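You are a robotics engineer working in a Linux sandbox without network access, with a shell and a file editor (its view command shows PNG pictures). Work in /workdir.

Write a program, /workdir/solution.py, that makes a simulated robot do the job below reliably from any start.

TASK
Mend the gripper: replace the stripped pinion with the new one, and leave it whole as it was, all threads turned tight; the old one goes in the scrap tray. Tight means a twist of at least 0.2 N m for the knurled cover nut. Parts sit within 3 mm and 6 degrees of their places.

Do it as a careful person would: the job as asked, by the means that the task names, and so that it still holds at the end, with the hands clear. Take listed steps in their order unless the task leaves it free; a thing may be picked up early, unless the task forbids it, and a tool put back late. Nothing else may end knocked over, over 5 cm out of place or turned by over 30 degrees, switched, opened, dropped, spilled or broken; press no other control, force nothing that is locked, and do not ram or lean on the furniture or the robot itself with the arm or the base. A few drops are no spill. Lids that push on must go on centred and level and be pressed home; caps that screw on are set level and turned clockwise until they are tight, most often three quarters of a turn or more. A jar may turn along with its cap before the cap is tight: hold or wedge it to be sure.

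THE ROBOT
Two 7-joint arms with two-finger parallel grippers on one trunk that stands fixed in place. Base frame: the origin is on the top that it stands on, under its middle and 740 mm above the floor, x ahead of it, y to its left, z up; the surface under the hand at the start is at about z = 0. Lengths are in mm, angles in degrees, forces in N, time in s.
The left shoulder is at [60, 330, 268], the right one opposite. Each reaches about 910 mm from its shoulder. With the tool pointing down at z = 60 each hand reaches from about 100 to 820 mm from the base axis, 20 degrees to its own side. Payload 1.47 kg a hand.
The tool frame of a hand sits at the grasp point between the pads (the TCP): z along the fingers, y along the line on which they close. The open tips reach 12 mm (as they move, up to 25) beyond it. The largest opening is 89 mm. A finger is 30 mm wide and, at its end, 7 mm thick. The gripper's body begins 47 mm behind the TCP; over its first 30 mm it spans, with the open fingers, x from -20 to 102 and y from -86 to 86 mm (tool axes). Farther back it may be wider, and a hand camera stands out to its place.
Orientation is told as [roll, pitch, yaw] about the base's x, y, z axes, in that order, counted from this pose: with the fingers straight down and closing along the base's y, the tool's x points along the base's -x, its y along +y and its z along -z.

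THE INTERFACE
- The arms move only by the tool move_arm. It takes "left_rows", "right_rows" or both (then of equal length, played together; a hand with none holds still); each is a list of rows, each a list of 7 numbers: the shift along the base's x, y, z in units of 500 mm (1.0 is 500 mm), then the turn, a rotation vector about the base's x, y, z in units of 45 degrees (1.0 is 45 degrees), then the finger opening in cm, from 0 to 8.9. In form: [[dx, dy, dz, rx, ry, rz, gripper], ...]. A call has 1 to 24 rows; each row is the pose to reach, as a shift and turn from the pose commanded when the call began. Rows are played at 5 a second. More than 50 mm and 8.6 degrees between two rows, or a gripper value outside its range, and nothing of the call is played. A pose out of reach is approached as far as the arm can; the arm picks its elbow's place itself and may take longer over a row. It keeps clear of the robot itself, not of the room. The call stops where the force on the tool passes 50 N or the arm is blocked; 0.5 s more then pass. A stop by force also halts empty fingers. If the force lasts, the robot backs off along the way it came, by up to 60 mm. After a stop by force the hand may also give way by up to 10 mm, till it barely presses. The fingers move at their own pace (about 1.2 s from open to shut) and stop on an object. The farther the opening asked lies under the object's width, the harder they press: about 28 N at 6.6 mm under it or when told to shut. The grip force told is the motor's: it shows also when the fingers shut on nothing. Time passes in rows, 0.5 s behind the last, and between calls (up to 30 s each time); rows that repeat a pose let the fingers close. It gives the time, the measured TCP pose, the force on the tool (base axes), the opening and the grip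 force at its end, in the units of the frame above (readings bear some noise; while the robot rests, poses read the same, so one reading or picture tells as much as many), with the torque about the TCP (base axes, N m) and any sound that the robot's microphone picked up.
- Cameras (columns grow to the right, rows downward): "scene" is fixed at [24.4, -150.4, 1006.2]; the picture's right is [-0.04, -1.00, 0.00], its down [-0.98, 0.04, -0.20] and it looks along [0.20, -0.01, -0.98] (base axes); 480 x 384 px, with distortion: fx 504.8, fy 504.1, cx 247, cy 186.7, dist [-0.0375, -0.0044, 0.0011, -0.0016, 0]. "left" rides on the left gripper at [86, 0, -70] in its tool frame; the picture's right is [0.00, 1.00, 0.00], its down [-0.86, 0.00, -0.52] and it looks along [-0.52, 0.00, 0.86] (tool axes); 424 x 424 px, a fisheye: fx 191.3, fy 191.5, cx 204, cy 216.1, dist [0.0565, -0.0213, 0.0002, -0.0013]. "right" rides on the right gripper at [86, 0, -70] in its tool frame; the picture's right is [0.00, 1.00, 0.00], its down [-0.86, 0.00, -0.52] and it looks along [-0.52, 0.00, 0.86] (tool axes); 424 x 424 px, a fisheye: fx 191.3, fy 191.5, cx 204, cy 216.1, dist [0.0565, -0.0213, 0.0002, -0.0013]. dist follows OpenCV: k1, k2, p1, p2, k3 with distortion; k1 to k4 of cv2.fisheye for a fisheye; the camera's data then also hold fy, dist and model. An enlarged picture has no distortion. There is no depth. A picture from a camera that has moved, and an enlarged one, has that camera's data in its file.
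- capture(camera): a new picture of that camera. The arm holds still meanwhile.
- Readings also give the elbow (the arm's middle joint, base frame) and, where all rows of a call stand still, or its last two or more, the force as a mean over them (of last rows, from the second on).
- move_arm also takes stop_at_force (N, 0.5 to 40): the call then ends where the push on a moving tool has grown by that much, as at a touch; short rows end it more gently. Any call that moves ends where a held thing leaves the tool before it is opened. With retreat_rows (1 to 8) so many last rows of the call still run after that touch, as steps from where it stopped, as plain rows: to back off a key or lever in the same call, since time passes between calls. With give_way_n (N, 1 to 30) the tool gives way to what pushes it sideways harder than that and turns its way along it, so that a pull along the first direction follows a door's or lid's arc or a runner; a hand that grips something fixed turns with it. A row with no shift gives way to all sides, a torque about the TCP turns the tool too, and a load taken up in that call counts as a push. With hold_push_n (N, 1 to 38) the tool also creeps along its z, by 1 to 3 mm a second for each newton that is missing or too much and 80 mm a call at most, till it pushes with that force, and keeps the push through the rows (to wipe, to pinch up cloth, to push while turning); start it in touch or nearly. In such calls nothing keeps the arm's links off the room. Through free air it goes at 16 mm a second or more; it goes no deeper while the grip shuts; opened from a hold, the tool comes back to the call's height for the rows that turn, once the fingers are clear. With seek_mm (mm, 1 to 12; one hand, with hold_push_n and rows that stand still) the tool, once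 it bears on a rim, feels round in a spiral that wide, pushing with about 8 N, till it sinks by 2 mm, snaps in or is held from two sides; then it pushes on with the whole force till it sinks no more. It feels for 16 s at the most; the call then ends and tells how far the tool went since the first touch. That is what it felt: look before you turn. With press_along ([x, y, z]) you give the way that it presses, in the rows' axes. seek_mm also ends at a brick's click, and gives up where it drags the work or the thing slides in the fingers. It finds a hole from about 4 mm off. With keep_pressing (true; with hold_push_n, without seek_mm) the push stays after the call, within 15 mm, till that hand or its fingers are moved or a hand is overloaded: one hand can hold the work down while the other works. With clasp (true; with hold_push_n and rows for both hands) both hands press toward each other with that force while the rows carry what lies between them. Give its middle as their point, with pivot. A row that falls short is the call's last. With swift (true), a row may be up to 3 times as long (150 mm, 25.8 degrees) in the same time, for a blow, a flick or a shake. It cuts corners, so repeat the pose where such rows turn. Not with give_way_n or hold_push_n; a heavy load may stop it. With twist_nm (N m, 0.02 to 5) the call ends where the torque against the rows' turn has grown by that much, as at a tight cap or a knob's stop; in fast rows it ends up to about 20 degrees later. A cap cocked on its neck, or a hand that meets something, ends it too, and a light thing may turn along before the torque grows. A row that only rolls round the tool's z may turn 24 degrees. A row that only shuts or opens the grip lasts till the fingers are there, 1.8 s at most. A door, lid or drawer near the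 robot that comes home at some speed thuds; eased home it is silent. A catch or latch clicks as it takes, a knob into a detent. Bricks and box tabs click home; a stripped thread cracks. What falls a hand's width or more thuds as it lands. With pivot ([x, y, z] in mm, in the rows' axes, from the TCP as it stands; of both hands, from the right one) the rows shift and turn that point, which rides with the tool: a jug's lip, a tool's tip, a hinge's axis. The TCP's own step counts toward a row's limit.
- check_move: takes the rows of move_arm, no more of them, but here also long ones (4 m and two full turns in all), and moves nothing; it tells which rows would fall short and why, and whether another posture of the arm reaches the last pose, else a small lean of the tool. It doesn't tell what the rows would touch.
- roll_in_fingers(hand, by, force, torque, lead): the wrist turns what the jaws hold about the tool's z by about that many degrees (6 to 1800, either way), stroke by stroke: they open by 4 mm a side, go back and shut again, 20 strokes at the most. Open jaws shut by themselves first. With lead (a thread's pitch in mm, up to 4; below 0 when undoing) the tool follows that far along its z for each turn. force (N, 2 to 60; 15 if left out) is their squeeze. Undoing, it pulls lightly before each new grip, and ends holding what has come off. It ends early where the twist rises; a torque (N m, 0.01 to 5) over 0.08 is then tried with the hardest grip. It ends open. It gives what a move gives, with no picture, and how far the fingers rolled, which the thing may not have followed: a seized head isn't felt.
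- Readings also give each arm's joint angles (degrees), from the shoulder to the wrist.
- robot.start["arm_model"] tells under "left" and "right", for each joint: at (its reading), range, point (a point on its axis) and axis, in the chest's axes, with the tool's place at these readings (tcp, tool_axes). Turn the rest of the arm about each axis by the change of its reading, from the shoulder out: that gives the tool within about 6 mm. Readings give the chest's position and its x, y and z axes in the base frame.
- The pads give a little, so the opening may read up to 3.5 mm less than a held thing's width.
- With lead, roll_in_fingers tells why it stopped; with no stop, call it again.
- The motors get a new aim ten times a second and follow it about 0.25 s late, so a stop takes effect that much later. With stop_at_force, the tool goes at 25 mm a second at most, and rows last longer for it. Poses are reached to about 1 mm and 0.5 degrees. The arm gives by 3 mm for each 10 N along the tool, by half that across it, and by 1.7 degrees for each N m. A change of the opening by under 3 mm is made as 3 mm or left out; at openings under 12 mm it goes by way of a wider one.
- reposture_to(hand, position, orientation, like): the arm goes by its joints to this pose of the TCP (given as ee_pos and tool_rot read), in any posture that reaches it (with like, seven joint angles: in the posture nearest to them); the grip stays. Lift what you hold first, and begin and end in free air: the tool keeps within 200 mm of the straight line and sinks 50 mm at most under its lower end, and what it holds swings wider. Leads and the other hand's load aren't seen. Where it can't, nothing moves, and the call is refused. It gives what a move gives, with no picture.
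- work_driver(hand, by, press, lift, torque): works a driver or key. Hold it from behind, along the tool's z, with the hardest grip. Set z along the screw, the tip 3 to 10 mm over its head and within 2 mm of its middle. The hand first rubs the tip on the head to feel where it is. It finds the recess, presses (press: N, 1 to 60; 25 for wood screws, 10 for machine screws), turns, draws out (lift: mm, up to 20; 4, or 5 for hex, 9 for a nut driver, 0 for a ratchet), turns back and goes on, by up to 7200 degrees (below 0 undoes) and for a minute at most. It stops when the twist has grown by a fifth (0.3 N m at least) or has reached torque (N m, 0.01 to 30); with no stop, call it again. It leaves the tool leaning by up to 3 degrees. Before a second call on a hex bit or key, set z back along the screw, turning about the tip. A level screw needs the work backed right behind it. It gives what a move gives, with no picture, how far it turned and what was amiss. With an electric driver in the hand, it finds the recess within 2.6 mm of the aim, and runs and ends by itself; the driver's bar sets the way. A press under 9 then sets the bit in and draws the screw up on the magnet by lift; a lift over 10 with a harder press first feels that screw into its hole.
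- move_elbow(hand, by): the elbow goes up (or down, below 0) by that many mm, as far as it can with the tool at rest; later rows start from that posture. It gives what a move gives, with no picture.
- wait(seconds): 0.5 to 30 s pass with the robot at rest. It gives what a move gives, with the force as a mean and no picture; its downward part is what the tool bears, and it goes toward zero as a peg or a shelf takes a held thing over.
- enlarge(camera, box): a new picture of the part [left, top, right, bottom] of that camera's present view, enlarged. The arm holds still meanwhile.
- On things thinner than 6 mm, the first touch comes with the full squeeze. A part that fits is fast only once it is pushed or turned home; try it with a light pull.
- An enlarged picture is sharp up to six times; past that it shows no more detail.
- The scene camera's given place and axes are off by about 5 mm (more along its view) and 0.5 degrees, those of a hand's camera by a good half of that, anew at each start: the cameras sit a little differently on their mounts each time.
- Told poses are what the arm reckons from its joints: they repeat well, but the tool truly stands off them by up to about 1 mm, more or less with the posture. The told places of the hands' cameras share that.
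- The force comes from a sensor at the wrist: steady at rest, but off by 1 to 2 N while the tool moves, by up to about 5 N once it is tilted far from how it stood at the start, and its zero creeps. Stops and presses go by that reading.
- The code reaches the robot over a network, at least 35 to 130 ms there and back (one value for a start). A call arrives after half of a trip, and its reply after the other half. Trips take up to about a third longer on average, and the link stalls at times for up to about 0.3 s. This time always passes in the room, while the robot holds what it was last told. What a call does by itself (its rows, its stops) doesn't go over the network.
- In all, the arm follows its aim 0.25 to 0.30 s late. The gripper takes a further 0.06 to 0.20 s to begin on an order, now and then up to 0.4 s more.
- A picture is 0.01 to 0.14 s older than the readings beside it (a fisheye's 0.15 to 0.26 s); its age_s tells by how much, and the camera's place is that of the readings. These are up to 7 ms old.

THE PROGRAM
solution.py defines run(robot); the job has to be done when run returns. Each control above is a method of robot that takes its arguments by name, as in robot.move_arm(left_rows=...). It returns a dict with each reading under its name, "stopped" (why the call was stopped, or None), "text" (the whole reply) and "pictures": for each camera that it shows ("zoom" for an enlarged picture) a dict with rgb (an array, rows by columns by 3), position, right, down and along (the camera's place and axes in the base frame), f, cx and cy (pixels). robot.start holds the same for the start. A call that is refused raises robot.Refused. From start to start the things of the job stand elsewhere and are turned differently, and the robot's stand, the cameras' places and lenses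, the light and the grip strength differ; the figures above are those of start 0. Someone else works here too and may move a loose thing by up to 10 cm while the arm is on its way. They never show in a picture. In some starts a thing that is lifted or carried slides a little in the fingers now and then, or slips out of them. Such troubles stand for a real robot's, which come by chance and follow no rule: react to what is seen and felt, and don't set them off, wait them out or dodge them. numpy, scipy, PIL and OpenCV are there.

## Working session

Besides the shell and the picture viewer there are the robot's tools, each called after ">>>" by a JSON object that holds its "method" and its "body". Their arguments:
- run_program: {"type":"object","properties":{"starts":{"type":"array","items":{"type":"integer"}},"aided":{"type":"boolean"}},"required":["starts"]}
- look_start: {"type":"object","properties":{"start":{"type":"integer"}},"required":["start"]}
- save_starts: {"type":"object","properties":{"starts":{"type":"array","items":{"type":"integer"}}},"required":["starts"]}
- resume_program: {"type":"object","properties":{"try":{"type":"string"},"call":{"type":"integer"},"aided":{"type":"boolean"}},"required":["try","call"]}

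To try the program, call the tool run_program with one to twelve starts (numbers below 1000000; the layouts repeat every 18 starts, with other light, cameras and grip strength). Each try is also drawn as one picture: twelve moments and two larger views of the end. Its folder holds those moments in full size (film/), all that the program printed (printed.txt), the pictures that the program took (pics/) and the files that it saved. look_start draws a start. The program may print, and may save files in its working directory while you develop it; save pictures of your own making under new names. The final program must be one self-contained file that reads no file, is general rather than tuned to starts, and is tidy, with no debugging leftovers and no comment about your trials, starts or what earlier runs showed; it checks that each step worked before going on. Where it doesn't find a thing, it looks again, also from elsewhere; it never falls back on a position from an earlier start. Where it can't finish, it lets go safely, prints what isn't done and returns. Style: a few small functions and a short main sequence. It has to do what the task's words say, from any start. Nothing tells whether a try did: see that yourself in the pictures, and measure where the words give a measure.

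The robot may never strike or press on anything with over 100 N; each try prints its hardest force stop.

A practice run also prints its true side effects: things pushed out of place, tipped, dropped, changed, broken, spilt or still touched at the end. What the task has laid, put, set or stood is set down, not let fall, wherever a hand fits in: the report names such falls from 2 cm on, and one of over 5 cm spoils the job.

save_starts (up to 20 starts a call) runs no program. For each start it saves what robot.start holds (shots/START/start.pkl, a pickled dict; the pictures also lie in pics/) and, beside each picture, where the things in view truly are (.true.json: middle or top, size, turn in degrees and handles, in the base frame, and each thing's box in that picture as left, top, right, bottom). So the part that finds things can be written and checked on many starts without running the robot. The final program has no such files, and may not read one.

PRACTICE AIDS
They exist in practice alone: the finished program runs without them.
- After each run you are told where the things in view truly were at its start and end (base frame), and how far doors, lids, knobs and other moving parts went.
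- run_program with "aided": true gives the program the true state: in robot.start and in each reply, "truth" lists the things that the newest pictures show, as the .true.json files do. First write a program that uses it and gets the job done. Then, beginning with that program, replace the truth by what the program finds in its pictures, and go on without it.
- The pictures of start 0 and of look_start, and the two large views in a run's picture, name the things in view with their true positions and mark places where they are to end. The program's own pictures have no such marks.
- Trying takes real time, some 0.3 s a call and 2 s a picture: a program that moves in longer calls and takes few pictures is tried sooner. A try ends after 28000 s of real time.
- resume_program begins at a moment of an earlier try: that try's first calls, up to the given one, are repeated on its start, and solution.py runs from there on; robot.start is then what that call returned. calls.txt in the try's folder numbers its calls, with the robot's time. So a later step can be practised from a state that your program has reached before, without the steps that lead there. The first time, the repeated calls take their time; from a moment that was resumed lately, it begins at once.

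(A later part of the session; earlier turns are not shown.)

>>> {"method": "run_program", "body": {"starts": [0,1,3,4,6,8,9,10,13,14,16,17], "aided": true}}

```text
start 0: the program ran to its end; ended at 25 s after 27 calls; force stops 0; side effects: none; picture: runs/010_start0/film.png
truly, at the start (base frame, mm): gripper jaw middle [298.0, -152.0, 105.0], turned -90.0 degrees; gripper jaw middle [312.0, -208.0, 105.0], turned 90.0 degrees; new pinion middle [329.0, -365.0, 13.0], turned 102.0 degrees; gear cover middle [305.0, -180.0, 91.0], turned -90.0 degrees; knurled cover nut middle [258.0, -180.0, 93.0], turned -90.0 degrees; knurled cover nut middle [352.0, -180.0, 93.0], turned -90.0 degrees; stripped pinion middle [305.0, -180.0, 83.0], turned -90.0 degrees; scrap top [227.0, -1.0, 4.0], turned -79.0 degrees; leaflet middle [520.0, -124.0, 133.0], turned -90.0 degrees; scrap tray middle [227.0, -1.0, 14.0], turned -79.0 degrees
truly, at the end (base frame, mm): gripper jaw middle [298.0, -152.0, 105.0], turned -90.0 degrees; gripper jaw middle [312.0, -208.0, 105.0], turned 90.0 degrees; new pinion middle [329.0, -365.0, 13.0], turned 102.0 degrees; gear cover middle [305.0, -180.0, 91.0], turned -90.0 degrees; knurled cover nut middle [258.0, -180.0, 93.0], turned -90.0 degrees; knurled cover nut middle [352.0, -180.0, 93.0], turned -90.0 degrees; stripped pinion middle [305.0, -180.0, 83.0], turned -90.0 degrees; scrap top [227.0, -1.0, 4.0], turned -79.0 degrees; scrap tray middle [227.0, -1.0, 14.0], turned -79.0 degrees; leaflet middle [520.0, -124.0, 133.0], turned -90.0 degrees

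start 1: the program ran to its end; ended at 25 s after 24 calls; force stops 0; side effects: none; picture: runs/010_start1/film.png
truly, at the start (base frame, mm): gripper jaw middle [298.0, 48.0, 105.0], turned -90.0 degrees; gripper jaw middle [312.0, -8.0, 105.0], turned 90.0 degrees; new pinion middle [428.0, -300.0, 13.0], turned 108.0 degrees; gear cover middle [305.0, 20.0, 91.0], turned -90.0 degrees; knurled cover nut middle [258.0, 20.0, 93.0], turned -90.0 degrees; knurled cover nut middle [352.0, 20.0, 93.0], turned -90.0 degrees; stripped pinion middle [305.0, 20.0, 83.0], turned -90.0 degrees; scrap top [232.0, 322.0, 4.0], turned -111.0 degrees; leaflet middle [554.0, -18.0, 133.0], turned -80.0 degrees; scrap tray middle [232.0, 322.0, 14.0], turned -111.0 degrees
truly, at the end (base frame, mm): gripper jaw middle [298.0, 48.0, 105.0], turned -90.0 degrees; gripper jaw middle [312.0, -8.0, 105.0], turned 90.0 degrees; new pinion middle [428.0, -300.0, 13.0], turned 108.0 degrees; gear cover middle [305.0, 20.0, 91.0], turned -90.0 degrees; knurled cover nut middle [258.0, 20.0, 93.0], turned -90.0 degrees; knurled cover nut middle [352.0, 20.0, 93.0], turned -90.0 degrees; stripped pinion middle [305.0, 20.0, 83.0], turned -90.0 degrees; scrap top [232.0, 322.0, 4.0], turned -111.0 degrees; leaflet middle [554.0, -18.0, 133.0], turned -80.0 degrees; scrap tray middle [232.0, 322.0, 14.0], turned -111.0 degrees

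start 3: the program ran to its end; ended at 26 s after 24 calls; force stops 0; side effects: none; picture: runs/010_start3/film.png
truly, at the start (base frame, mm): gripper jaw middle [348.0, -102.0, 105.0], turned -90.0 degrees; gripper jaw middle [362.0, -158.0, 105.0], turned 90.0 degrees; new pinion middle [171.0, -173.0, 13.0], turned 30.0 degrees; gear cover middle [355.0, -130.0, 91.0], turned -90.0 degrees; knurled cover nut middle [308.0, -130.0, 93.0], turned -90.0 degrees; knurled cover nut middle [402.0, -130.0, 93.0], turned -90.0 degrees; stripped pinion middle [355.0, -130.0, 83.0], turned -90.0 degrees; scrap top [521.0, 120.0, 4.0], turned -101.0 degrees; scrap tray middle [521.0, 120.0, 14.0], turned -101.0 degrees; leaflet middle [586.0, -210.0, 133.0], turned -103.0 degrees
truly, at the end (base frame, mm): gripper jaw middle [348.0, -102.0, 105.0], turned -90.0 degrees; gripper jaw middle [362.0, -158.0, 105.0], turned 90.0 degrees; new pinion middle [171.0, -173.0, 13.0], turned 30.0 degrees; gear cover middle [355.0, -130.0, 91.0], turned -90.0 degrees; knurled cover nut middle [308.0, -130.0, 93.0], turned -90.0 degrees; knurled cover nut middle [402.0, -130.0, 93.0], turned -90.0 degrees; stripped pinion middle [355.0, -130.0, 83.0], turned -90.0 degrees; scrap top [521.0, 120.0, 4.0], turned -101.0 degrees; leaflet middle [586.0, -210.0, 133.0], turned -103.0 degrees; scrap tray middle [521.0, 120.0, 14.0], turned -101.0 degrees

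start 4: the program ran to its end; ended at 24 s after 24 calls; force stops 0; side effects: none; picture: runs/010_start4/film.png
truly, at the start (base frame, mm): gripper jaw middle [198.0, -202.0, 105.0], turned -90.0 degrees; gripper jaw middle [212.0, -258.0, 105.0], turned 90.0 degrees; new pinion middle [404.0, -409.0, 13.0], turned -155.0 degrees; gear cover middle [205.0, -230.0, 91.0], turned -90.0 degrees; knurled cover nut middle [158.0, -230.0, 93.0], turned -90.0 degrees; knurled cover nut middle [252.0, -230.0, 93.0], turned -90.0 degrees; stripped pinion middle [205.0, -230.0, 83.0], turned -90.0 degrees; scrap top [136.0, -84.0, 4.0], turned -74.0 degrees; leaflet middle [480.0, -136.0, 133.0], turned -85.0 degrees
truly, at the end (base frame, mm): gripper jaw middle [198.0, -202.0, 105.0], turned -90.0 degrees; gripper jaw middle [212.0, -258.0, 105.0], turned 90.0 degrees; new pinion middle [404.0, -409.0, 13.0], turned -155.0 degrees; gear cover middle [205.0, -230.0, 91.0], turned -90.0 degrees; knurled cover nut middle [158.0, -230.0, 93.0], turned -90.0 degrees; knurled cover nut middle [252.0, -230.0, 93.0], turned -90.0 degrees; stripped pinion middle [205.0, -230.0, 83.0], turned -90.0 degrees; scrap top [136.0, -84.0, 4.0], turned -74.0 degrees; scrap tray middle [136.0, -84.0, 14.0], turned -74.0 degrees; leaflet middle [480.0, -136.0, 133.0], turned -85.0 degrees

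start 6: the program ran to its end; ended at 27 s after 27 calls; force stops 0; side effects: none; picture: runs/010_start6/film.png
truly, at the start (base frame, mm): gripper jaw middle [198.0, -152.0, 105.0], turned -90.0 degrees; gripper jaw middle [212.0, -208.0, 105.0], turned 90.0 degrees; new pinion middle [142.0, -54.0, 13.0], turned -109.0 degrees; gear cover middle [205.0, -180.0, 91.0], turned -90.0 degrees; knurled cover nut middle [158.0, -180.0, 93.0], turned -90.0 degrees; knurled cover nut middle [252.0, -180.0, 93.0], turned -90.0 degrees; stripped pinion middle [205.0, -180.0, 83.0], turned -90.0 degrees; scrap top [227.0, 104.0, 4.0], turned -90.0 degrees; leaflet middle [464.0, -243.0, 133.0], turned -91.0 degrees; scrap tray middle [227.0, 104.0, 14.0], turned -90.0 degrees
truly, at the end (base frame, mm): gripper jaw middle [198.0, -152.0, 105.0], turned -90.0 degrees; gripper jaw middle [212.0, -208.0, 105.0], turned 90.0 degrees; new pinion middle [142.0, -54.0, 13.0], turned -109.0 degrees; gear cover middle [205.0, -180.0, 91.0], turned -90.0 degrees; knurled cover nut middle [158.0, -180.0, 93.0], turned -90.0 degrees; knurled cover nut middle [252.0, -180.0, 93.0], turned -90.0 degrees; stripped pinion middle [205.0, -180.0, 83.0], turned -90.0 degrees; scrap top [227.0, 104.0, 4.0], turned -90.0 degrees; leaflet middle [464.0, -243.0, 133.0], turned -91.0 degrees; scrap tray middle [227.0, 104.0, 14.0], turned -90.0 degrees

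start 8: the program ran to its end; ended at 25 s after 24 calls; force stops 0; side effects: none; picture: runs/010_start8/film.png
truly, at the start (base frame, mm): gripper jaw middle [248.0, -2.0, 105.0], turned -90.0 degrees; gripper jaw middle [262.0, -58.0, 105.0], turned 90.0 degrees; new pinion middle [212.0, -203.0, 13.0], turned 27.0 degrees; gear cover middle [255.0, -30.0, 91.0], turned -90.0 degrees; knurled cover nut middle [208.0, -30.0, 93.0], turned -90.0 degrees; knurled cover nut middle [302.0, -30.0, 93.0], turned -90.0 degrees; stripped pinion middle [255.0, -30.0, 83.0], turned -90.0 degrees; scrap top [214.0, 143.0, 4.0], turned -152.0 degrees; leaflet middle [456.0, -163.0, 133.0], turned -93.0 degrees; scrap tray middle [214.0, 143.0, 14.0], turned -152.0 degrees
truly, at the end (base frame, mm): gripper jaw middle [248.0, -2.0, 105.0], turned -90.0 degrees; gripper jaw middle [262.0, -58.0, 105.0], turned 90.0 degrees; new pinion middle [212.0, -203.0, 13.0], turned 27.0 degrees; gear cover middle [255.0, -30.0, 91.0], turned -90.0 degrees; knurled cover nut middle [208.0, -30.0, 93.0], turned -90.0 degrees; knurled cover nut middle [302.0, -30.0, 93.0], turned -90.0 degrees; stripped pinion middle [255.0, -30.0, 83.0], turned -90.0 degrees; scrap top [214.0, 143.0, 4.0], turned -152.0 degrees; leaflet middle [456.0, -163.0, 133.0], turned -93.0 degrees; scrap tray middle [214.0, 143.0, 14.0], turned -152.0 degrees

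start 9: the program ran to its end; ended at 26 s after 24 calls; force stops 0; side effects: none; picture: runs/010_start9/film.png
truly, at the start (base frame, mm): gripper jaw middle [248.0, -2.0, 105.0], turned -90.0 degrees; gripper jaw middle [262.0, -58.0, 105.0], turned 90.0 degrees; new pinion middle [275.0, -145.0, 13.0], turned 44.0 degrees; gear cover middle [255.0, -30.0, 91.0], turned -90.0 degrees; knurled cover nut middle [208.0, -30.0, 93.0], turned -90.0 degrees; knurled cover nut middle [302.0, -30.0, 93.0], turned -90.0 degrees; stripped pinion middle [255.0, -30.0, 83.0], turned -90.0 degrees; scrap top [283.0, 156.0, 4.0], turned -72.0 degrees; leaflet middle [518.0, 5.0, 133.0], turned -85.0 degrees; scrap tray middle [283.0, 156.0, 14.0], turned -72.0 degrees
truly, at the end (base frame, mm): gripper jaw middle [248.0, -2.0, 105.0], turned -90.0 degrees; gripper jaw middle [262.0, -58.0, 105.0], turned 90.0 degrees; new pinion middle [275.0, -145.0, 13.0], turned 44.0 degrees; gear cover middle [255.0, -30.0, 91.0], turned -90.0 degrees; knurled cover nut middle [208.0, -30.0, 93.0], turned -90.0 degrees; knurled cover nut middle [302.0, -30.0, 93.0], turned -90.0 degrees; stripped pinion middle [255.0, -30.0, 83.0], turned -90.0 degrees; scrap top [283.0, 156.0, 4.0], turned -72.0 degrees; leaflet middle [518.0, 5.0, 133.0], turned -85.0 degrees; scrap tray middle [283.0, 156.0, 14.0], turned -72.0 degrees

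start 10: the program ran to its end; ended at 24 s after 24 calls; force stops 0; side effects: none; picture: runs/010_start10/film.png
truly, at the start (base frame, mm): gripper jaw middle [283.0, -74.0, 105.0], turned -45.0 degrees; gripper jaw middle [333.0, -103.0, 105.0], turned 135.0 degrees; new pinion middle [289.0, -204.0, 13.0], turned -40.0 degrees; gear cover middle [308.0, -88.0, 91.0], turned -45.0 degrees; knurled cover nut middle [274.0, -122.0, 93.0], turned -45.0 degrees; knurled cover nut middle [341.0, -55.0, 93.0], turned -45.0 degrees; stripped pinion middle [308.0, -88.0, 83.0], turned -45.0 degrees; scrap top [174.0, 135.0, 4.0], turned -22.0 degrees; leaflet middle [552.0, 27.0, 133.0], turned -40.0 degrees
truly, at the end (base frame, mm): gripper jaw middle [283.0, -74.0, 105.0], turned -45.0 degrees; gripper jaw middle [333.0, -103.0, 105.0], turned 135.0 degrees; new pinion middle [289.0, -204.0, 13.0], turned -40.0 degrees; gear cover middle [308.0, -88.0, 91.0], turned -45.0 degrees; knurled cover nut middle [274.0, -122.0, 93.0], turned -45.0 degrees; knurled cover nut middle [341.0, -55.0, 93.0], turned -45.0 degrees; stripped pinion middle [308.0, -88.0, 83.0], turned -45.0 degrees; scrap top [174.0, 135.0, 4.0], turned -22.0 degrees; leaflet middle [552.0, 27.0, 133.0], turned -40.0 degrees; scrap tray middle [174.0, 135.0, 14.0], turned -22.0 degrees

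start 13: the program ran to its end; ended at 25 s after 24 calls; force stops 0; side effects: none; picture: runs/010_start13/film.png
truly, at the start (base frame, mm): gripper jaw middle [283.0, -74.0, 105.0], turned -45.0 degrees; gripper jaw middle [333.0, -103.0, 105.0], turned 135.0 degrees; new pinion middle [470.0, -236.0, 13.0], turned 134.0 degrees; gear cover middle [308.0, -88.0, 91.0], turned -45.0 degrees; knurled cover nut middle [274.0, -122.0, 93.0], turned -45.0 degrees; knurled cover nut middle [341.0, -55.0, 93.0], turned -45.0 degrees; stripped pinion middle [308.0, -88.0, 83.0], turned -45.0 degrees; scrap top [155.0, 110.0, 4.0], turned -49.0 degrees; leaflet middle [562.0, 15.0, 133.0], turned -54.0 degrees; scrap tray middle [155.0, 110.0, 14.0], turned -49.0 degrees
truly, at the end (base frame, mm): gripper jaw middle [283.0, -74.0, 105.0], turned -45.0 degrees; gripper jaw middle [333.0, -103.0, 105.0], turned 135.0 degrees; new pinion middle [470.0, -236.0, 13.0], turned 134.0 degrees; gear cover middle [308.0, -88.0, 91.0], turned -45.0 degrees; knurled cover nut middle [274.0, -122.0, 93.0], turned -45.0 degrees; knurled cover nut middle [341.0, -55.0, 93.0], turned -45.0 degrees; stripped pinion middle [308.0, -88.0, 83.0], turned -45.0 degrees; scrap top [155.0, 110.0, 4.0], turned -49.0 degrees; leaflet middle [562.0, 15.0, 133.0], turned -54.0 degrees; scrap tray middle [155.0, 110.0, 14.0], turned -49.0 degrees

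start 14: the program crashed; ended at 7 s after 4 calls; force stops 0; side effects: none; picture: runs/010_start14/film.png
truly, at the start (base frame, mm): gripper jaw middle [248.0, -202.0, 105.0], turned -90.0 degrees; gripper jaw middle [262.0, -258.0, 105.0], turned 90.0 degrees; new pinion middle [129.0, -232.0, 13.0], turned 9.0 degrees; gear cover middle [255.0, -230.0, 91.0], turned -90.0 degrees; knurled cover nut middle [208.0, -230.0, 93.0], turned -90.0 degrees; knurled cover nut middle [302.0, -230.0, 93.0], turned -90.0 degrees; stripped pinion middle [255.0, -230.0, 83.0], turned -90.0 degrees; scrap top [343.0, 35.0, 4.0], turned -103.0 degrees; leaflet middle [485.0, -335.0, 133.0], turned -89.0 degrees; scrap tray middle [343.0, 35.0, 14.0], turned -103.0 degrees
truly, at the end (base frame, mm): gripper jaw middle [248.0, -202.0, 105.0], turned -90.0 degrees; gripper jaw middle [262.0, -258.0, 105.0], turned 90.0 degrees; new pinion middle [129.0, -232.0, 13.0], turned 9.0 degrees; gear cover middle [255.0, -230.0, 91.0], turned -90.0 degrees; knurled cover nut middle [208.0, -230.0, 93.0], turned -90.0 degrees; knurled cover nut middle [302.0, -230.0, 93.0], turned -90.0 degrees; stripped pinion middle [255.0, -230.0, 83.0], turned -90.0 degrees; scrap top [343.0, 35.0, 4.0], turned -103.0 degrees; leaflet middle [485.0, -335.0, 133.0], turned -89.0 degrees
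Traceback (most recent call last):
  File "solution.py", line 118, in run
    h.go([c[0]+86, c[1], 380], 0); h.read(robot.wait(seconds=0.5)); log(h.joints)
    ~~~~^^^^^^^^^^^^^^^^^^^^^^^^^
  File "solution.py", line 58, in go
    self.note('BLOCKED'); raise Blocked(reply['text'])
                          ^^^^^^^^^^^^^^^^^^^^^^^^^^^^
<run_path>.Blocked: t: 6.5
left_ee_pos: [339.2, -220.9, 379.8]
left_tool_rot: [-0.2, -0.1, 0.0]
left_contact_force: [0.0, 0.1, 0.0]
left_wrist_torque: [-0.01, 0.0, -0.01]
left_width: 88.8
left_grasp_force: 0.0
left_joint angles: [60.7, 45.6, 9.4, 24.5, -7.1, 110.0, -115.1]
left_elbow: [173.0, 112.0, 435.8]
left hand out of reach, approached as far as the arm can: row 5 (row 5: the arm is stretched; short by 9.0 mm and 0.0 degrees)
right_ee_pos: [340.0, -530.1, 500.0]
right_tool_rot: [0.1, 0.0, 90.0]
right_contact_force: [0.2, -0.2, 0.3]
right_wrist_torque: [0.03, 0.03, 0.01]
right_width: 88.8
right_grasp_force: 0.1
right_joint angles: [56.2, -39.6, -46.5, 84.7, -32.5, 120.6, 89.1]
right_elbow: [3.0, -483.0, 517.0]
left joints allow a turn about the tool's z of: [60.0, -300.0]
chest position: [0.1, -0.0, 268.0]
chest axes: [[1.0, 0.0, 0.0], [0.0, 1.0, 0.0], [0.0, 0.0, 1.0]]

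start 16: the program ran to its end; ended at 26 s after 24 calls; force stops 0; side effects: none; picture: runs/010_start16/film.png
truly, at the start (base frame, mm): gripper jaw middle [248.0, -2.0, 105.0], turned -90.0 degrees; gripper jaw middle [262.0, -58.0, 105.0], turned 90.0 degrees; new pinion middle [286.0, -144.0, 13.0], turned -150.0 degrees; gear cover middle [255.0, -30.0, 91.0], turned -90.0 degrees; knurled cover nut middle [208.0, -30.0, 93.0], turned -90.0 degrees; knurled cover nut middle [302.0, -30.0, 93.0], turned -90.0 degrees; stripped pinion middle [255.0, -30.0, 83.0], turned -90.0 degrees; scrap top [175.0, 126.0, 4.0], turned -59.0 degrees; leaflet middle [504.0, -35.0, 133.0], turned -90.0 degrees; scrap tray middle [175.0, 126.0, 14.0], turned -59.0 degrees
truly, at the end (base frame, mm): gripper jaw middle [248.0, -2.0, 105.0], turned -90.0 degrees; gripper jaw middle [262.0, -58.0, 105.0], turned 90.0 degrees; new pinion middle [286.0, -144.0, 13.0], turned -150.0 degrees; gear cover middle [255.0, -30.0, 91.0], turned -90.0 degrees; knurled cover nut middle [208.0, -30.0, 93.0], turned -90.0 degrees; knurled cover nut middle [302.0, -30.0, 93.0], turned -90.0 degrees; stripped pinion middle [255.0, -30.0, 83.0], turned -90.0 degrees; scrap top [175.0, 126.0, 4.0], turned -59.0 degrees; leaflet middle [504.0, -35.0, 133.0], turned -90.0 degrees; scrap tray middle [175.0, 126.0, 14.0], turned -59.0 degrees

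start 17: the program ran to its end; ended at 24 s after 24 calls; force stops 0; side effects: none; picture: runs/010_start17/film.png
truly, at the start (base frame, mm): gripper jaw middle [248.0, -102.0, 105.0], turned -90.0 degrees; gripper jaw middle [262.0, -158.0, 105.0], turned 90.0 degrees; new pinion middle [116.0, -142.0, 13.0], turned -38.0 degrees; gear cover middle [255.0, -130.0, 91.0], turned -90.0 degrees; knurled cover nut middle [208.0, -130.0, 93.0], turned -90.0 degrees; knurled cover nut middle [302.0, -130.0, 93.0], turned -90.0 degrees; stripped pinion middle [255.0, -130.0, 83.0], turned -90.0 degrees; scrap top [355.0, -31.0, 4.0], turned 94.0 degrees; scrap tray middle [355.0, -31.0, 14.0], turned 94.0 degrees; leaflet middle [530.0, -189.0, 133.0], turned -88.0 degrees
truly, at the end (base frame, mm): gripper jaw middle [248.0, -102.0, 105.0], turned -90.0 degrees; gripper jaw middle [262.0, -158.0, 105.0], turned 90.0 degrees; new pinion middle [116.0, -142.0, 13.0], turned -38.0 degrees; gear cover middle [255.0, -130.0, 91.0], turned -90.0 degrees; knurled cover nut middle [208.0, -130.0, 93.0], turned -90.0 degrees; knurled cover nut middle [302.0, -130.0, 93.0], turned -90.0 degrees; stripped pinion middle [255.0, -130.0, 83.0], turned -90.0 degrees; scrap top [355.0, -31.0, 4.0], turned 94.0 degrees; scrap tray middle [355.0, -31.0, 14.0], turned 94.0 degrees; leaflet middle [530.0, -189.0, 133.0], turned -88.0 degrees
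```

```bash
cd /workdir; for r in runs/010_start*; do echo $r $(stat -c %y $r/solution.py $r/printed.txt | cut -c12-19); cut -c1-330 $r/log.txt; done
```

```text
runs/010_start0 12:10:14 12:10:14
[ 340.  -480.   499.7] [54.2, -39.3, -41.1, 89.1, -28.2, 119.4, 95.5] [-1.9, -476.0, 519.8] 5.0
[53.5, 37.1, 8.3, 39.2, -5.2, 104.0, -121.1]
["left joints allow a turn about the tool's z of: [270.0, -90.0]"]
["left joints allow a turn about the tool's z of: [300.0, -120.0]"] 88.96250714200156
runs/010_start1 12:10:12 12:10:12
[ 339.4 -430.1  499.7] [52.4, -38.6, -35.6, 92.9, -24.2, 117.6, 101.1] [-6.9, -466.8, 523.9] 7.5
[67.9, -4.4, -23.6, 96.3, -1.8, 87.7, -135.6]
runs/010_start10 12:10:44 12:10:45
[ 340.  -430.1  499.8] [53.1, -38.6, -35.9, 92.6, -24.3, 117.9, 101.6] [-4.9, -467.9, 524.0] 7.5
[33.6, 14.1, 21.9, 75.3, -5.2, 91.5, -125.2]
runs/010_start13 12:10:14 12:10:14
[ 340.2 -429.7  499.8] [52.8, -38.3, -35.9, 92.6, -24.2, 117.8, 101.2] [-5.0, -466.9, 524.0] 7.8
[44.6, 13.4, 8.2, 75.4, -1.9, 91.3, -127.4]
runs/010_start14 12:09:42 12:09:53
[ 339.8 -530.3  499.8] [56.2, -39.9, -46.4, 84.8, -32.6, 120.5, 89.0] [3.1, -484.0, 516.1] 4.6
[BLOCKED] t=6.5 p=[ 339.2 -220.9  379.8] r=[-0.2, -0.1, 0.0] w=88.8 F=[0.  0.1 0. ] T=[-0.01  0.   -0.01] j3=9.4 j7=-115.1 ['left hand out of reach, approached as far as the arm can: row 5 (row 5: the arm is stretched; short by 9.0 mm and 0.0 degrees)']
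runs/010_start16 12:10:41 12:10:42
[ 340.4 -429.8  500.1] [52.5, -38.3, -35.7, 92.6, -24.2, 117.7, 101.3] [-5.9, -466.0, 524.0] 7.8
[71.1, -3.4, -18.5, 95.4, -1.0, 87.9, -127.2]
runs/010_start17 12:10:18 12:10:18
[ 339.9 -429.9  499.9] [52.9, -38.5, -35.9, 92.6, -24.2, 117.9, 101.2] [-5.0, -467.1, 524.0] 7.7
[47.4, 14.7, 13.9, 73.9, -3.5, 91.8, -119.1]
runs/010_start3 12:09:40 12:09:40
[ 339.9 -430.3  500.2] [52.2, -38.1, -35.8, 92.5, -24.0, 117.8, 100.9] [-6.0, -465.0, 525.0] 7.5
[44.9, 31.8, 10.3, 48.3, -5.6, 100.2, -127.3]
runs/010_start4 12:09:41 12:09:42
[ 340.3 -530.3  500.2] [56.1, -39.8, -46.4, 84.8, -32.5, 120.4, 89.2] [3.2, -483.9, 515.7] 4.7
[61.3, 35.7, 13.9, 42.2, -8.3, 102.8, -109.2]
[BLOCKED] t=12.3 p=[ 204.7 -229.8  211.7] r=[0.0, 0.1, 40.7] w=36.5 F=[ 0.   0.  -0.2] T=[0.01 0.01 0.  ] j3=10.2 j7=-61.3 ['left hand out of reach, approached as far as the arm can: row 6 (row 6: the arm would meet the other arm; short by 2.0 mm and 4.0 degrees)']
[BLOCKED] t=13.2 p=[ 204.8 -229.7  211.3] r=[0.0, 0.1, 41.3] w=36.5 F=[0.  0.1 0. ] T=[-0.01  0.    0.  ] j3=10.2 j7=-60.6 ['left hand out of reach, approached as far as the arm can: row 1 (row 1: the arm would meet the other arm; short by 1.0 mm and 7.0 degrees)']
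["left joints allow a turn about the tool's z of: [110.0, -80.0]"]
["left joints allow a turn about the tool's z of: [120.0, -100.0]"] 100.23203607993693
runs/010_start6 12:10:49 12:10:49
[ 340.3 -480.2  500.2] [54.3, -39.3, -41.0, 89.1, -28.5, 119.4, 95.5] [-2.0, -475.9, 520.0] 4.6
[53.5, 20.2, 16.8, 66.6, -5.7, 94.0, -111.1]
["left joints allow a turn about the tool's z of: [280.0, -80.0]"]
["left joints allow a turn about the tool's z of: [310.0, -80.0]"] 99.06027126499548
runs/010_start8 12:09:40 12:09:40
[ 339.6 -430.3  499.5] [52.4, -38.5, -35.6, 92.8, -24.2, 117.6, 101.3] [-7.0, -466.8, 523.9] 7.0
[46.6, -3.4, 5.1, 95.6, 0.3, 87.7, -128.2]
runs/010_start9 12:10:46 12:10:46
[ 340.  -429.8  500.1] [51.9, -38.2, -35.5, 92.8, -24.0, 117.5, 101.0] [-6.9, -465.0, 525.2] 7.5
[60.2, -3.3, -8.0, 95.5, -0.5, 87.8, -127.7]
```

```bash
cd /workdir; ls; ls dev runs; cat dev/base.py
```

```text
dev
pics
runs
shots
solution.py
start0
dev:
base.py
kin.py
lib0.py
m1.png
m11.npy
m2.png
mont.py
scenes0.png
scenes1.png
see.py
t1.py
vis.py

runs:
002_start1
003_start0
004_start0
005_start0
006_start0
007_start0
008_start0
008_start4
008_start5
009_start11
009_start14
009_start4
010_start0
010_start1
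010_start10
010_start13
010_start14
010_start16
010_start17
010_start3
010_start4
010_start6
010_start8
010_start9
import pickle, time
import numpy as np
import cv2
from scipy.spatial.transform import Rotation as Rot

LOG = open('log.txt', 'w')
def log(*a):
    print(*a, file=LOG, flush=True)

class Blocked(Exception):
    pass

def wrap(a, period=360.0):
    return (a + period / 2) % period - period / 2

class Hand:
    def __init__(self, robot, side):
        self.robot, self.side = robot, side
        model = robot.start['arm_model'][side]
        self.shoulder = np.array(model['point'][0][:2])
        self.read(robot.start)
        self.opening = self.width
    def read(self, reply):
        s = self.side
        self.reply = reply
        self.pos = np.array(reply[s + '_ee_pos'], float)
        self.rot = Rot.from_euler('xyz', reply[s + '_tool_rot'], degrees=True)
        self.width = reply[s + '_width']
        self.force = np.array(reply[s + '_contact_force'], float)
        self.torque = np.array(reply[s + '_wrist_torque'], float)
        self.joints = reply[s + '_joint angles']
        self.yaw = self.unwrap(self.pos, reply[s + '_tool_rot'][2], self.joints[6] * (1 if s == 'left' else -1))
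        return reply
    def outward(self, p):
        d = np.asarray(p)[:2] - self.shoulder
        return np.degrees(np.arctan2(d[1], d[0])) + 180
    def unwrap(self, p, yaw, twist=0.0):
        mid = self.outward(p) + twist
        return mid + wrap(yaw - mid)
    def play(self, steps, **kw):
        rows = [[*map(float, np.asarray(d) / 500), *map(float, np.asarray(r) / 45), float(g) / 10] for d, r, g in steps]
        self.opening = steps[-1][2]
        return self.read(self.robot.move_arm(**{self.side + '_rows': rows}, **kw))
    def shift(self, d=(0, 0, 0), turn=0.0, opening=None, step=45.0, astep=8.0, rest=0, **kw):
        g = self.opening if opening is None else opening
        d = np.asarray(d, float); r = np.array([0, 0, turn]) if np.isscalar(turn) else np.asarray(turn)
        n = int(max(1, np.ceil(np.linalg.norm(d) / step), np.ceil(np.linalg.norm(r) / astep)))
        return self.play([(d * min(i + 1, n) / n, r * min(i + 1, n) / n, g) for i in range(n + rest)], **kw)
    def go(self, p, yaw=None, opening=None, step=45.0, **kw):
        p = np.array(p, float)
        yaw = self.yaw if yaw is None else self.unwrap(p, yaw)
        while True:
            turn = yaw - self.yaw
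            part = min(1.0, 170 / max(abs(turn), 1e-6), 23 * step / max(np.linalg.norm(p - self.pos), 1e-6))
            aim = Rot.from_euler('z', self.yaw + turn * part, degrees=True)
            reply = self.shift((p - self.pos) * part, (aim * self.rot.inv()).as_rotvec(degrees=True), opening, step, **kw)
            if 'out of reach' in reply['text'] or (reply['stopped'] and not kw):
                self.note('BLOCKED'); raise Blocked(reply['text'])
            if part == 1.0 or reply['stopped']:
                return reply
    def settle(self, p, yaw=None, tol=0.3):
        for _ in range(4):
            self.go(p, yaw)
            if np.linalg.norm((self.pos - p)[:2]) < tol and abs(self.pos[2] - p[2]) < 0.7:
                break
    def note(self, tag):
        d = self.reply
        extra = [l[:170] for l in d['text'].split('\n') if not l.startswith(('t:', 'left_', 'right_', 'chest')) and 'allow a turn' not in l]
        log(f"[{tag}] t={d['t']} p={self.pos} r={d[self.side+'_tool_rot']} w={self.width} F={self.force} T={self.torque} j3={self.joints[2]} j7={self.joints[6]} {extra if extra else ''}")

def project(c, P):
    P = np.asarray(P, float) - c['position']
    q = np.stack([P@c['right'], P@c['down'], P@c['along']], -1)
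    fy = c.get('fy', c['f']); k = c.get('dist')
    if c.get('model') == 'fisheye':
        r = np.hypot(q[...,0], q[...,1]); t = np.arctan2(r, q[...,2])
        td = t*(1+k[0]*t**2+k[1]*t**4+k[2]*t**6+k[3]*t**8)
        x, y = q[...,0]*td/np.maximum(r,1e-9), q[...,1]*td/np.maximum(r,1e-9)
    else:
        x, y = q[...,0]/q[...,2], q[...,1]/q[...,2]
        if k is not None:
            r2 = x*x+y*y; s = 1+k[0]*r2+k[1]*r2**2+k[4]*r2**3
            x, y = x*s+2*k[2]*x*y+k[3]*(r2+2*x*x), y*s+k[2]*(r2+2*y*y)+2*k[3]*x*y
    return np.stack([c['cx']+c['f']*x, c['cy']+fy*y], -1)

R0 = np.diag([-1.0, 1.0, -1.0])
def lens(h):
    c0 = h.robot.start['pictures'][h.side] if not hasattr(h, 'c0') else h.c0
    T = h.rot.as_matrix() @ R0
    return dict(c0, position=h.pos + T @ [86, 0, -70], right=T @ [0, 1, 0], down=T @ [-0.856, 0, -0.517], along=T @ [-0.517, 0, 0.856])
def shot(h, name, P=None, half=25):
    if P is None:
        d = h.robot.capture(camera=h.side); c = d['pictures'][h.side]
    else:
        c0 = lens(h); u, v = project(c0, P)
        k = max(35, half * c0['f'] / np.linalg.norm(np.array(P) - c0['position']))
        k = min(k, 211); u = np.clip(u, k, 423 - k); v = np.clip(v, k, 423 - k)
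        d = h.robot.enlarge(camera=h.side, box=[int(u - k), int(v - k), int(u + k), int(v + k)]); c = d['pictures']['zoom']
    c = dict(c, tcp=h.pos.copy(), rpy=h.reply[h.side + '_tool_rot'], width=h.width, truth=d.get('truth'), aim=P)
    pickle.dump(c, open(name + '.pkl', 'wb')); cv2.imwrite(name + '.png', c['rgb'][:, :, ::-1])
    return d
def truth(d, names=('nut','cover','pinion','jaw')):
    log('    ' + '; '.join(f"{t['name'][-9:]} {[int(x) for x in t['centre']]} y{t['yaw']:.0f} t{t['tilt']}" for t in d['truth'] if any(n in t['name'] for n in names)))
```

```bash
cd /workdir; cat dev/see.py; cat dev/vis.py; cat dev/mont.py; cat dev/t1.py; cat dev/kin.py
```

```text
import pickle
import numpy as np, cv2
from scipy.optimize import least_squares
from scipy.spatial.transform import Rotation as Rot
from lib0 import project as _p
def project(c,P): return _p(c,np.reshape(P,(-1,3))).reshape(np.shape(P)[:-1]+(2,))
def load(f): return pickle.load(open(f,'rb'))

def corrected(pic, mount):
    axes = np.column_stack([pic['right'], pic['down'], pic['along']])
    right, down, along = (axes @ Rot.from_rotvec(mount[3:], degrees=True).as_matrix()).T
    return dict(pic, position=pic['position'] + axes @ mount[:3], right=right, down=down, along=along)

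def colours(pic, points):
    uv = project(pic, points).astype(np.float32)
    return cv2.remap(pic['rgb'].astype(np.float32), uv[..., 0], uv[..., 1], cv2.INTER_CUBIC)

def grid(centre, half, cell):
    line = np.arange(-round(half / cell), round(half / cell) + 1) * cell
    x, y = np.meshgrid(line, line, indexing='ij')
    return np.asarray(centre, float) + np.stack([x, y, 0 * x], -1)

def spokes(n):
    a = np.arange(n) * 2 * np.pi / n
    return np.stack([np.cos(a), np.sin(a), 0 * a], -1)

def find_rings(pic, guess, radii, reach):
    cell = 0.25
    edge = int(np.ceil(max(radii) / cell)) + 2
    points = grid(guess, reach + edge * cell, cell)
    view = cv2.GaussianBlur(np.sqrt(np.clip(colours(pic, points), 0, None) + 10), (0, 0), 1.2)
    gx, gy = np.gradient(view, axis=(0, 1))
    n = len(points) - 2 * edge
    score = np.zeros((n, n))
    for sx, sy, _ in spokes(48):
        across = np.linalg.norm(gx * sx + gy * sy, axis=-1); along = np.linalg.norm(gy * sx - gx * sy, axis=-1)
        strength = (across - along) / (across + along + 0.15)
        for r in radii:
            i, j = edge + round(r * sx / cell), edge + round(r * sy / cell)
            score += strength[i:i + n, j:j + n]
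    i, j = np.unravel_index(score.argmax(), score.shape)
    return points[edge + i, edge + j], score[i, j] / 48 / len(radii)

def rim_points(pic, centre, radius, band=0.7, n=96):
    offs = np.arange(-band - 0.3, band + 0.301, 0.04)
    s = spokes(n)
    view = np.sqrt(np.clip(colours(pic, centre + s[:, None] * (radius + offs)[None, :, None]), 0, None) + 10)
    from scipy.ndimage import gaussian_filter1d
    g = np.linalg.norm(gaussian_filter1d(view, 3, axis=1, order=1), axis=-1)[:, 7:-7]
    k = g.argmax(1)
    ok = (k > 0) & (k < g.shape[1] - 1) & (g.max(1) > 0.02)
    return (centre + s * (radius + offs[7:-7][k])[:, None])[ok]

def fit_circle(pts, c, r):
    f = least_squares(lambda q: np.linalg.norm(pts[:, :2] - q[:2], axis=1) - q[2], [c[0], c[1], r], loss='cauchy', f_scale=0.1)
    return np.array([*f.x[:2], c[2]]), f.x[2], np.mean(abs(f.fun) < 0.2) * len(pts) / 96

def show(pic, centre, half, cell=None, marks=(), circles=()):
    cell = cell or half / 210
    P = grid(centre, half, cell); im = np.clip(colours(pic, P), 0, 255).astype(np.uint8)[::-1, ::-1, ::-1].copy()
    n = len(im)
    px = lambda p: (int(round(((n - 1) / 2 - (p[1] - centre[1]) / cell) * 16)), int(round(((n - 1) / 2 - (p[0] - centre[0]) / cell) * 16)))
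    for p in marks: cv2.circle(im, px(p), 12, (0, 0, 255), -1, cv2.LINE_AA, 4)
    for p, r in circles: cv2.circle(im, px(p), int(r / cell * 16), (0, 255, 0), 1, cv2.LINE_AA, 4)
    step = 1 if half < 16 else 5 if half < 60 else 10
    for k in range(-int(half // step), int(half // step) + 1):
        q = int(round((n - 1) / 2 - k * step / cell)); L = 16 if k == 0 else 10 if k % 5 == 0 else 5
        cv2.line(im, (q, 0), (q, L), (0, 255, 255)); cv2.line(im, (0, q), (L, q), (0, 255, 255))
    return im
import pickle, json, numpy as np, cv2
from lib0 import project
def ortho(c, centre, z, half, res, yaw=0):
    n=int(2*half/res); g=(np.arange(n)-(n-1)/2)*res
    a=np.radians(yaw); X,Y=np.meshgrid(g,g,indexing='ij')
    P=np.stack([centre[0]-X*np.cos(a)+Y*np.sin(a), centre[1]-X*np.sin(a)-Y*np.cos(a), np.full_like(X,z)],-1)
    uv=project(c,P.reshape(-1,3)).reshape(n,n,2).astype(np.float32)
    uv[((P-c['position'])@c['along'])<1]=-10
    return cv2.remap(c['rgb'],uv[...,0],uv[...,1],cv2.INTER_CUBIC)[:,:,::-1].copy()
def start(s): return pickle.load(open(f'/workdir/shots/{s}/start.pkl','rb'))
def things(s):
    T={}
    for c in ['scene','left','right']:
        for t in json.load(open(f'/workdir/shots/{s}/pics/000_{c}.true.json'))['things']: T.setdefault(t['name'],t)
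    return T
def load(f): return pickle.load(open(f,'rb'))
import sys, cv2, numpy as np
def mont(out, files, cols=3, size=None, rot=False):
    ims=[]
    for f in files:
        im=cv2.imread(f) if isinstance(f,str) else f
        if rot: im=cv2.rotate(im,cv2.ROTATE_180)
        if size: im=cv2.resize(im,(int(size*im.shape[1]/im.shape[0]),size),interpolation=cv2.INTER_CUBIC)
        im=np.ascontiguousarray(im)
        if isinstance(f,str): cv2.putText(im,f.split('/')[-1][:-4],(3,14),0,0.5,(0,255,255),1)
        ims.append(im)
    h=max(i.shape[0] for i in ims); w=max(i.shape[1] for i in ims)
    rows=(len(ims)+cols-1)//cols
    M=np.zeros((rows*h,cols*w,3),np.uint8)
    for k,im in enumerate(ims): M[k//cols*h:k//cols*h+im.shape[0],k%cols*w:k%cols*w+im.shape[1]]=im
    cv2.imwrite(out,M)
if __name__=='__main__':
    mont(sys.argv[1], sys.argv[4:], int(sys.argv[2]), int(sys.argv[3]) or None)
from see import *; from mont import mont
np.set_printoptions(precision=2,suppress=True)
r='../runs/009_start11/'
pics=[load(r+f'cal{y}.pkl') for y in (0,90,180,250)]
F=np.array([[208,-30,101.],[302,-30,101],[255,-30,101]]); RR=[(3.3,12.8),(3.3,12.8),(8.6,13)]
obs=[]
for p in pics:
    for k in range(3):
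        c,s=find_rings(p,F[k],RR[k],10)
        out=[fit_circle(rim_points(p,c,rr),c,rr) for rr in RR[k]]
        obs.append((p,k,project(p,out[0][0])))
def G(q): return F[2]+[q[6],q[7],0]+Rot.from_euler('z',q[8],degrees=True).apply(F-F[2])
def res(q):
    g=G(q)
    return np.concatenate([(project(corrected(p,q[:6]),g[k])-uv)/p['f']*200 for p,k,uv in obs]+[q[:3]/3*.05,q[3:6]/.3*.05])
f=least_squares(res,np.zeros(9)); print(f.x, f.fun.std(), f.fun); np.save('m11.npy',f.x[:6])
m=f.x[:6]; L=lambda n: corrected(load(r+n+'.pkl'),m)
c=np.array([255,-30,0.]); c[:2]+=f.x[6:8]
mont('m1.png',[show(L('emptytop'),c+[0,0,80],30),show(L('emptyz180'),c+[0,0,80],30),show(L('emptyz90'),c+[0,0,80],30),show(L('openz180'),c+[0,0,80],30),
 show(L('openz180'),c+[0,0,96],12),show(L('emptytop'),c+[0,0,88],12),show(L('emptyz180'),c+[0,0,88],12),show(L('emptyz90'),c+[0,0,88],12),
 show(L('cover_before'),c+[47,0,94],12),show(L('empty180'),c+[47,0,94],12),show(L('nut0_lies'),[276,129,15],15),show(L('cover_lies'),[195,-231,5],65)],4)
import pickle, numpy as np
from scipy.spatial.transform import Rotation as Rot
from scipy.optimize import least_squares
M=pickle.load(open('/workdir/shots/0/start.pkl','rb'))['arm_model']
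def fk(side,q):
    m=M[side]; R=np.eye(3); t=np.zeros(3); pts=[]
    for p,a,d in zip(m['point'],m['axis'],np.array(q)-m['at']):
        p=np.array(p); pts.append(R@p+t+[0,0,268])
        r=Rot.from_rotvec(np.array(a)/np.linalg.norm(a)*d,degrees=True).as_matrix()
        t=t+R@(p-r@p); R=R@r
    return R@m['tcp']+t+[0,0,268], R@np.array(m['tool_axes']).T@np.diag([-1,1,-1]), pts
def ik(side,P,yaw,j1,q0):
    Rt=Rot.from_euler('z',yaw,degrees=True)
    def res(q):
        p,R,_=fk(side,q); return np.r_[p-P,(Rot.from_matrix(R)*Rt.inv()).as_rotvec(degrees=True),q[0]-j1]
    f=least_squares(res,q0); return f.x.round(), fk(side,f.x)[2][3].round(), round(f.cost,2)
if __name__=='__main__':
    for P in ([340,-430,500],[320,-530,500]):
        for j1 in (50,70):
            print(P,j1,ik('right',P,90,j1,[j1,-30,-50,100,-20,110,90]))
    print(ik('left',[340,430,500],-90,-20,[-20,-30,0,100,0,110,90]))
    print(ik('left',[340,430,500],-90,50,[50,-30,-50,100,-20,110,90]))
    print(ik('left',[380,200,400],90,22,[20,-30,0,100,0,110,-60]), ik('right',[380,-200,400],-90,22,[20,-30,0,100,0,110,-60]))
```

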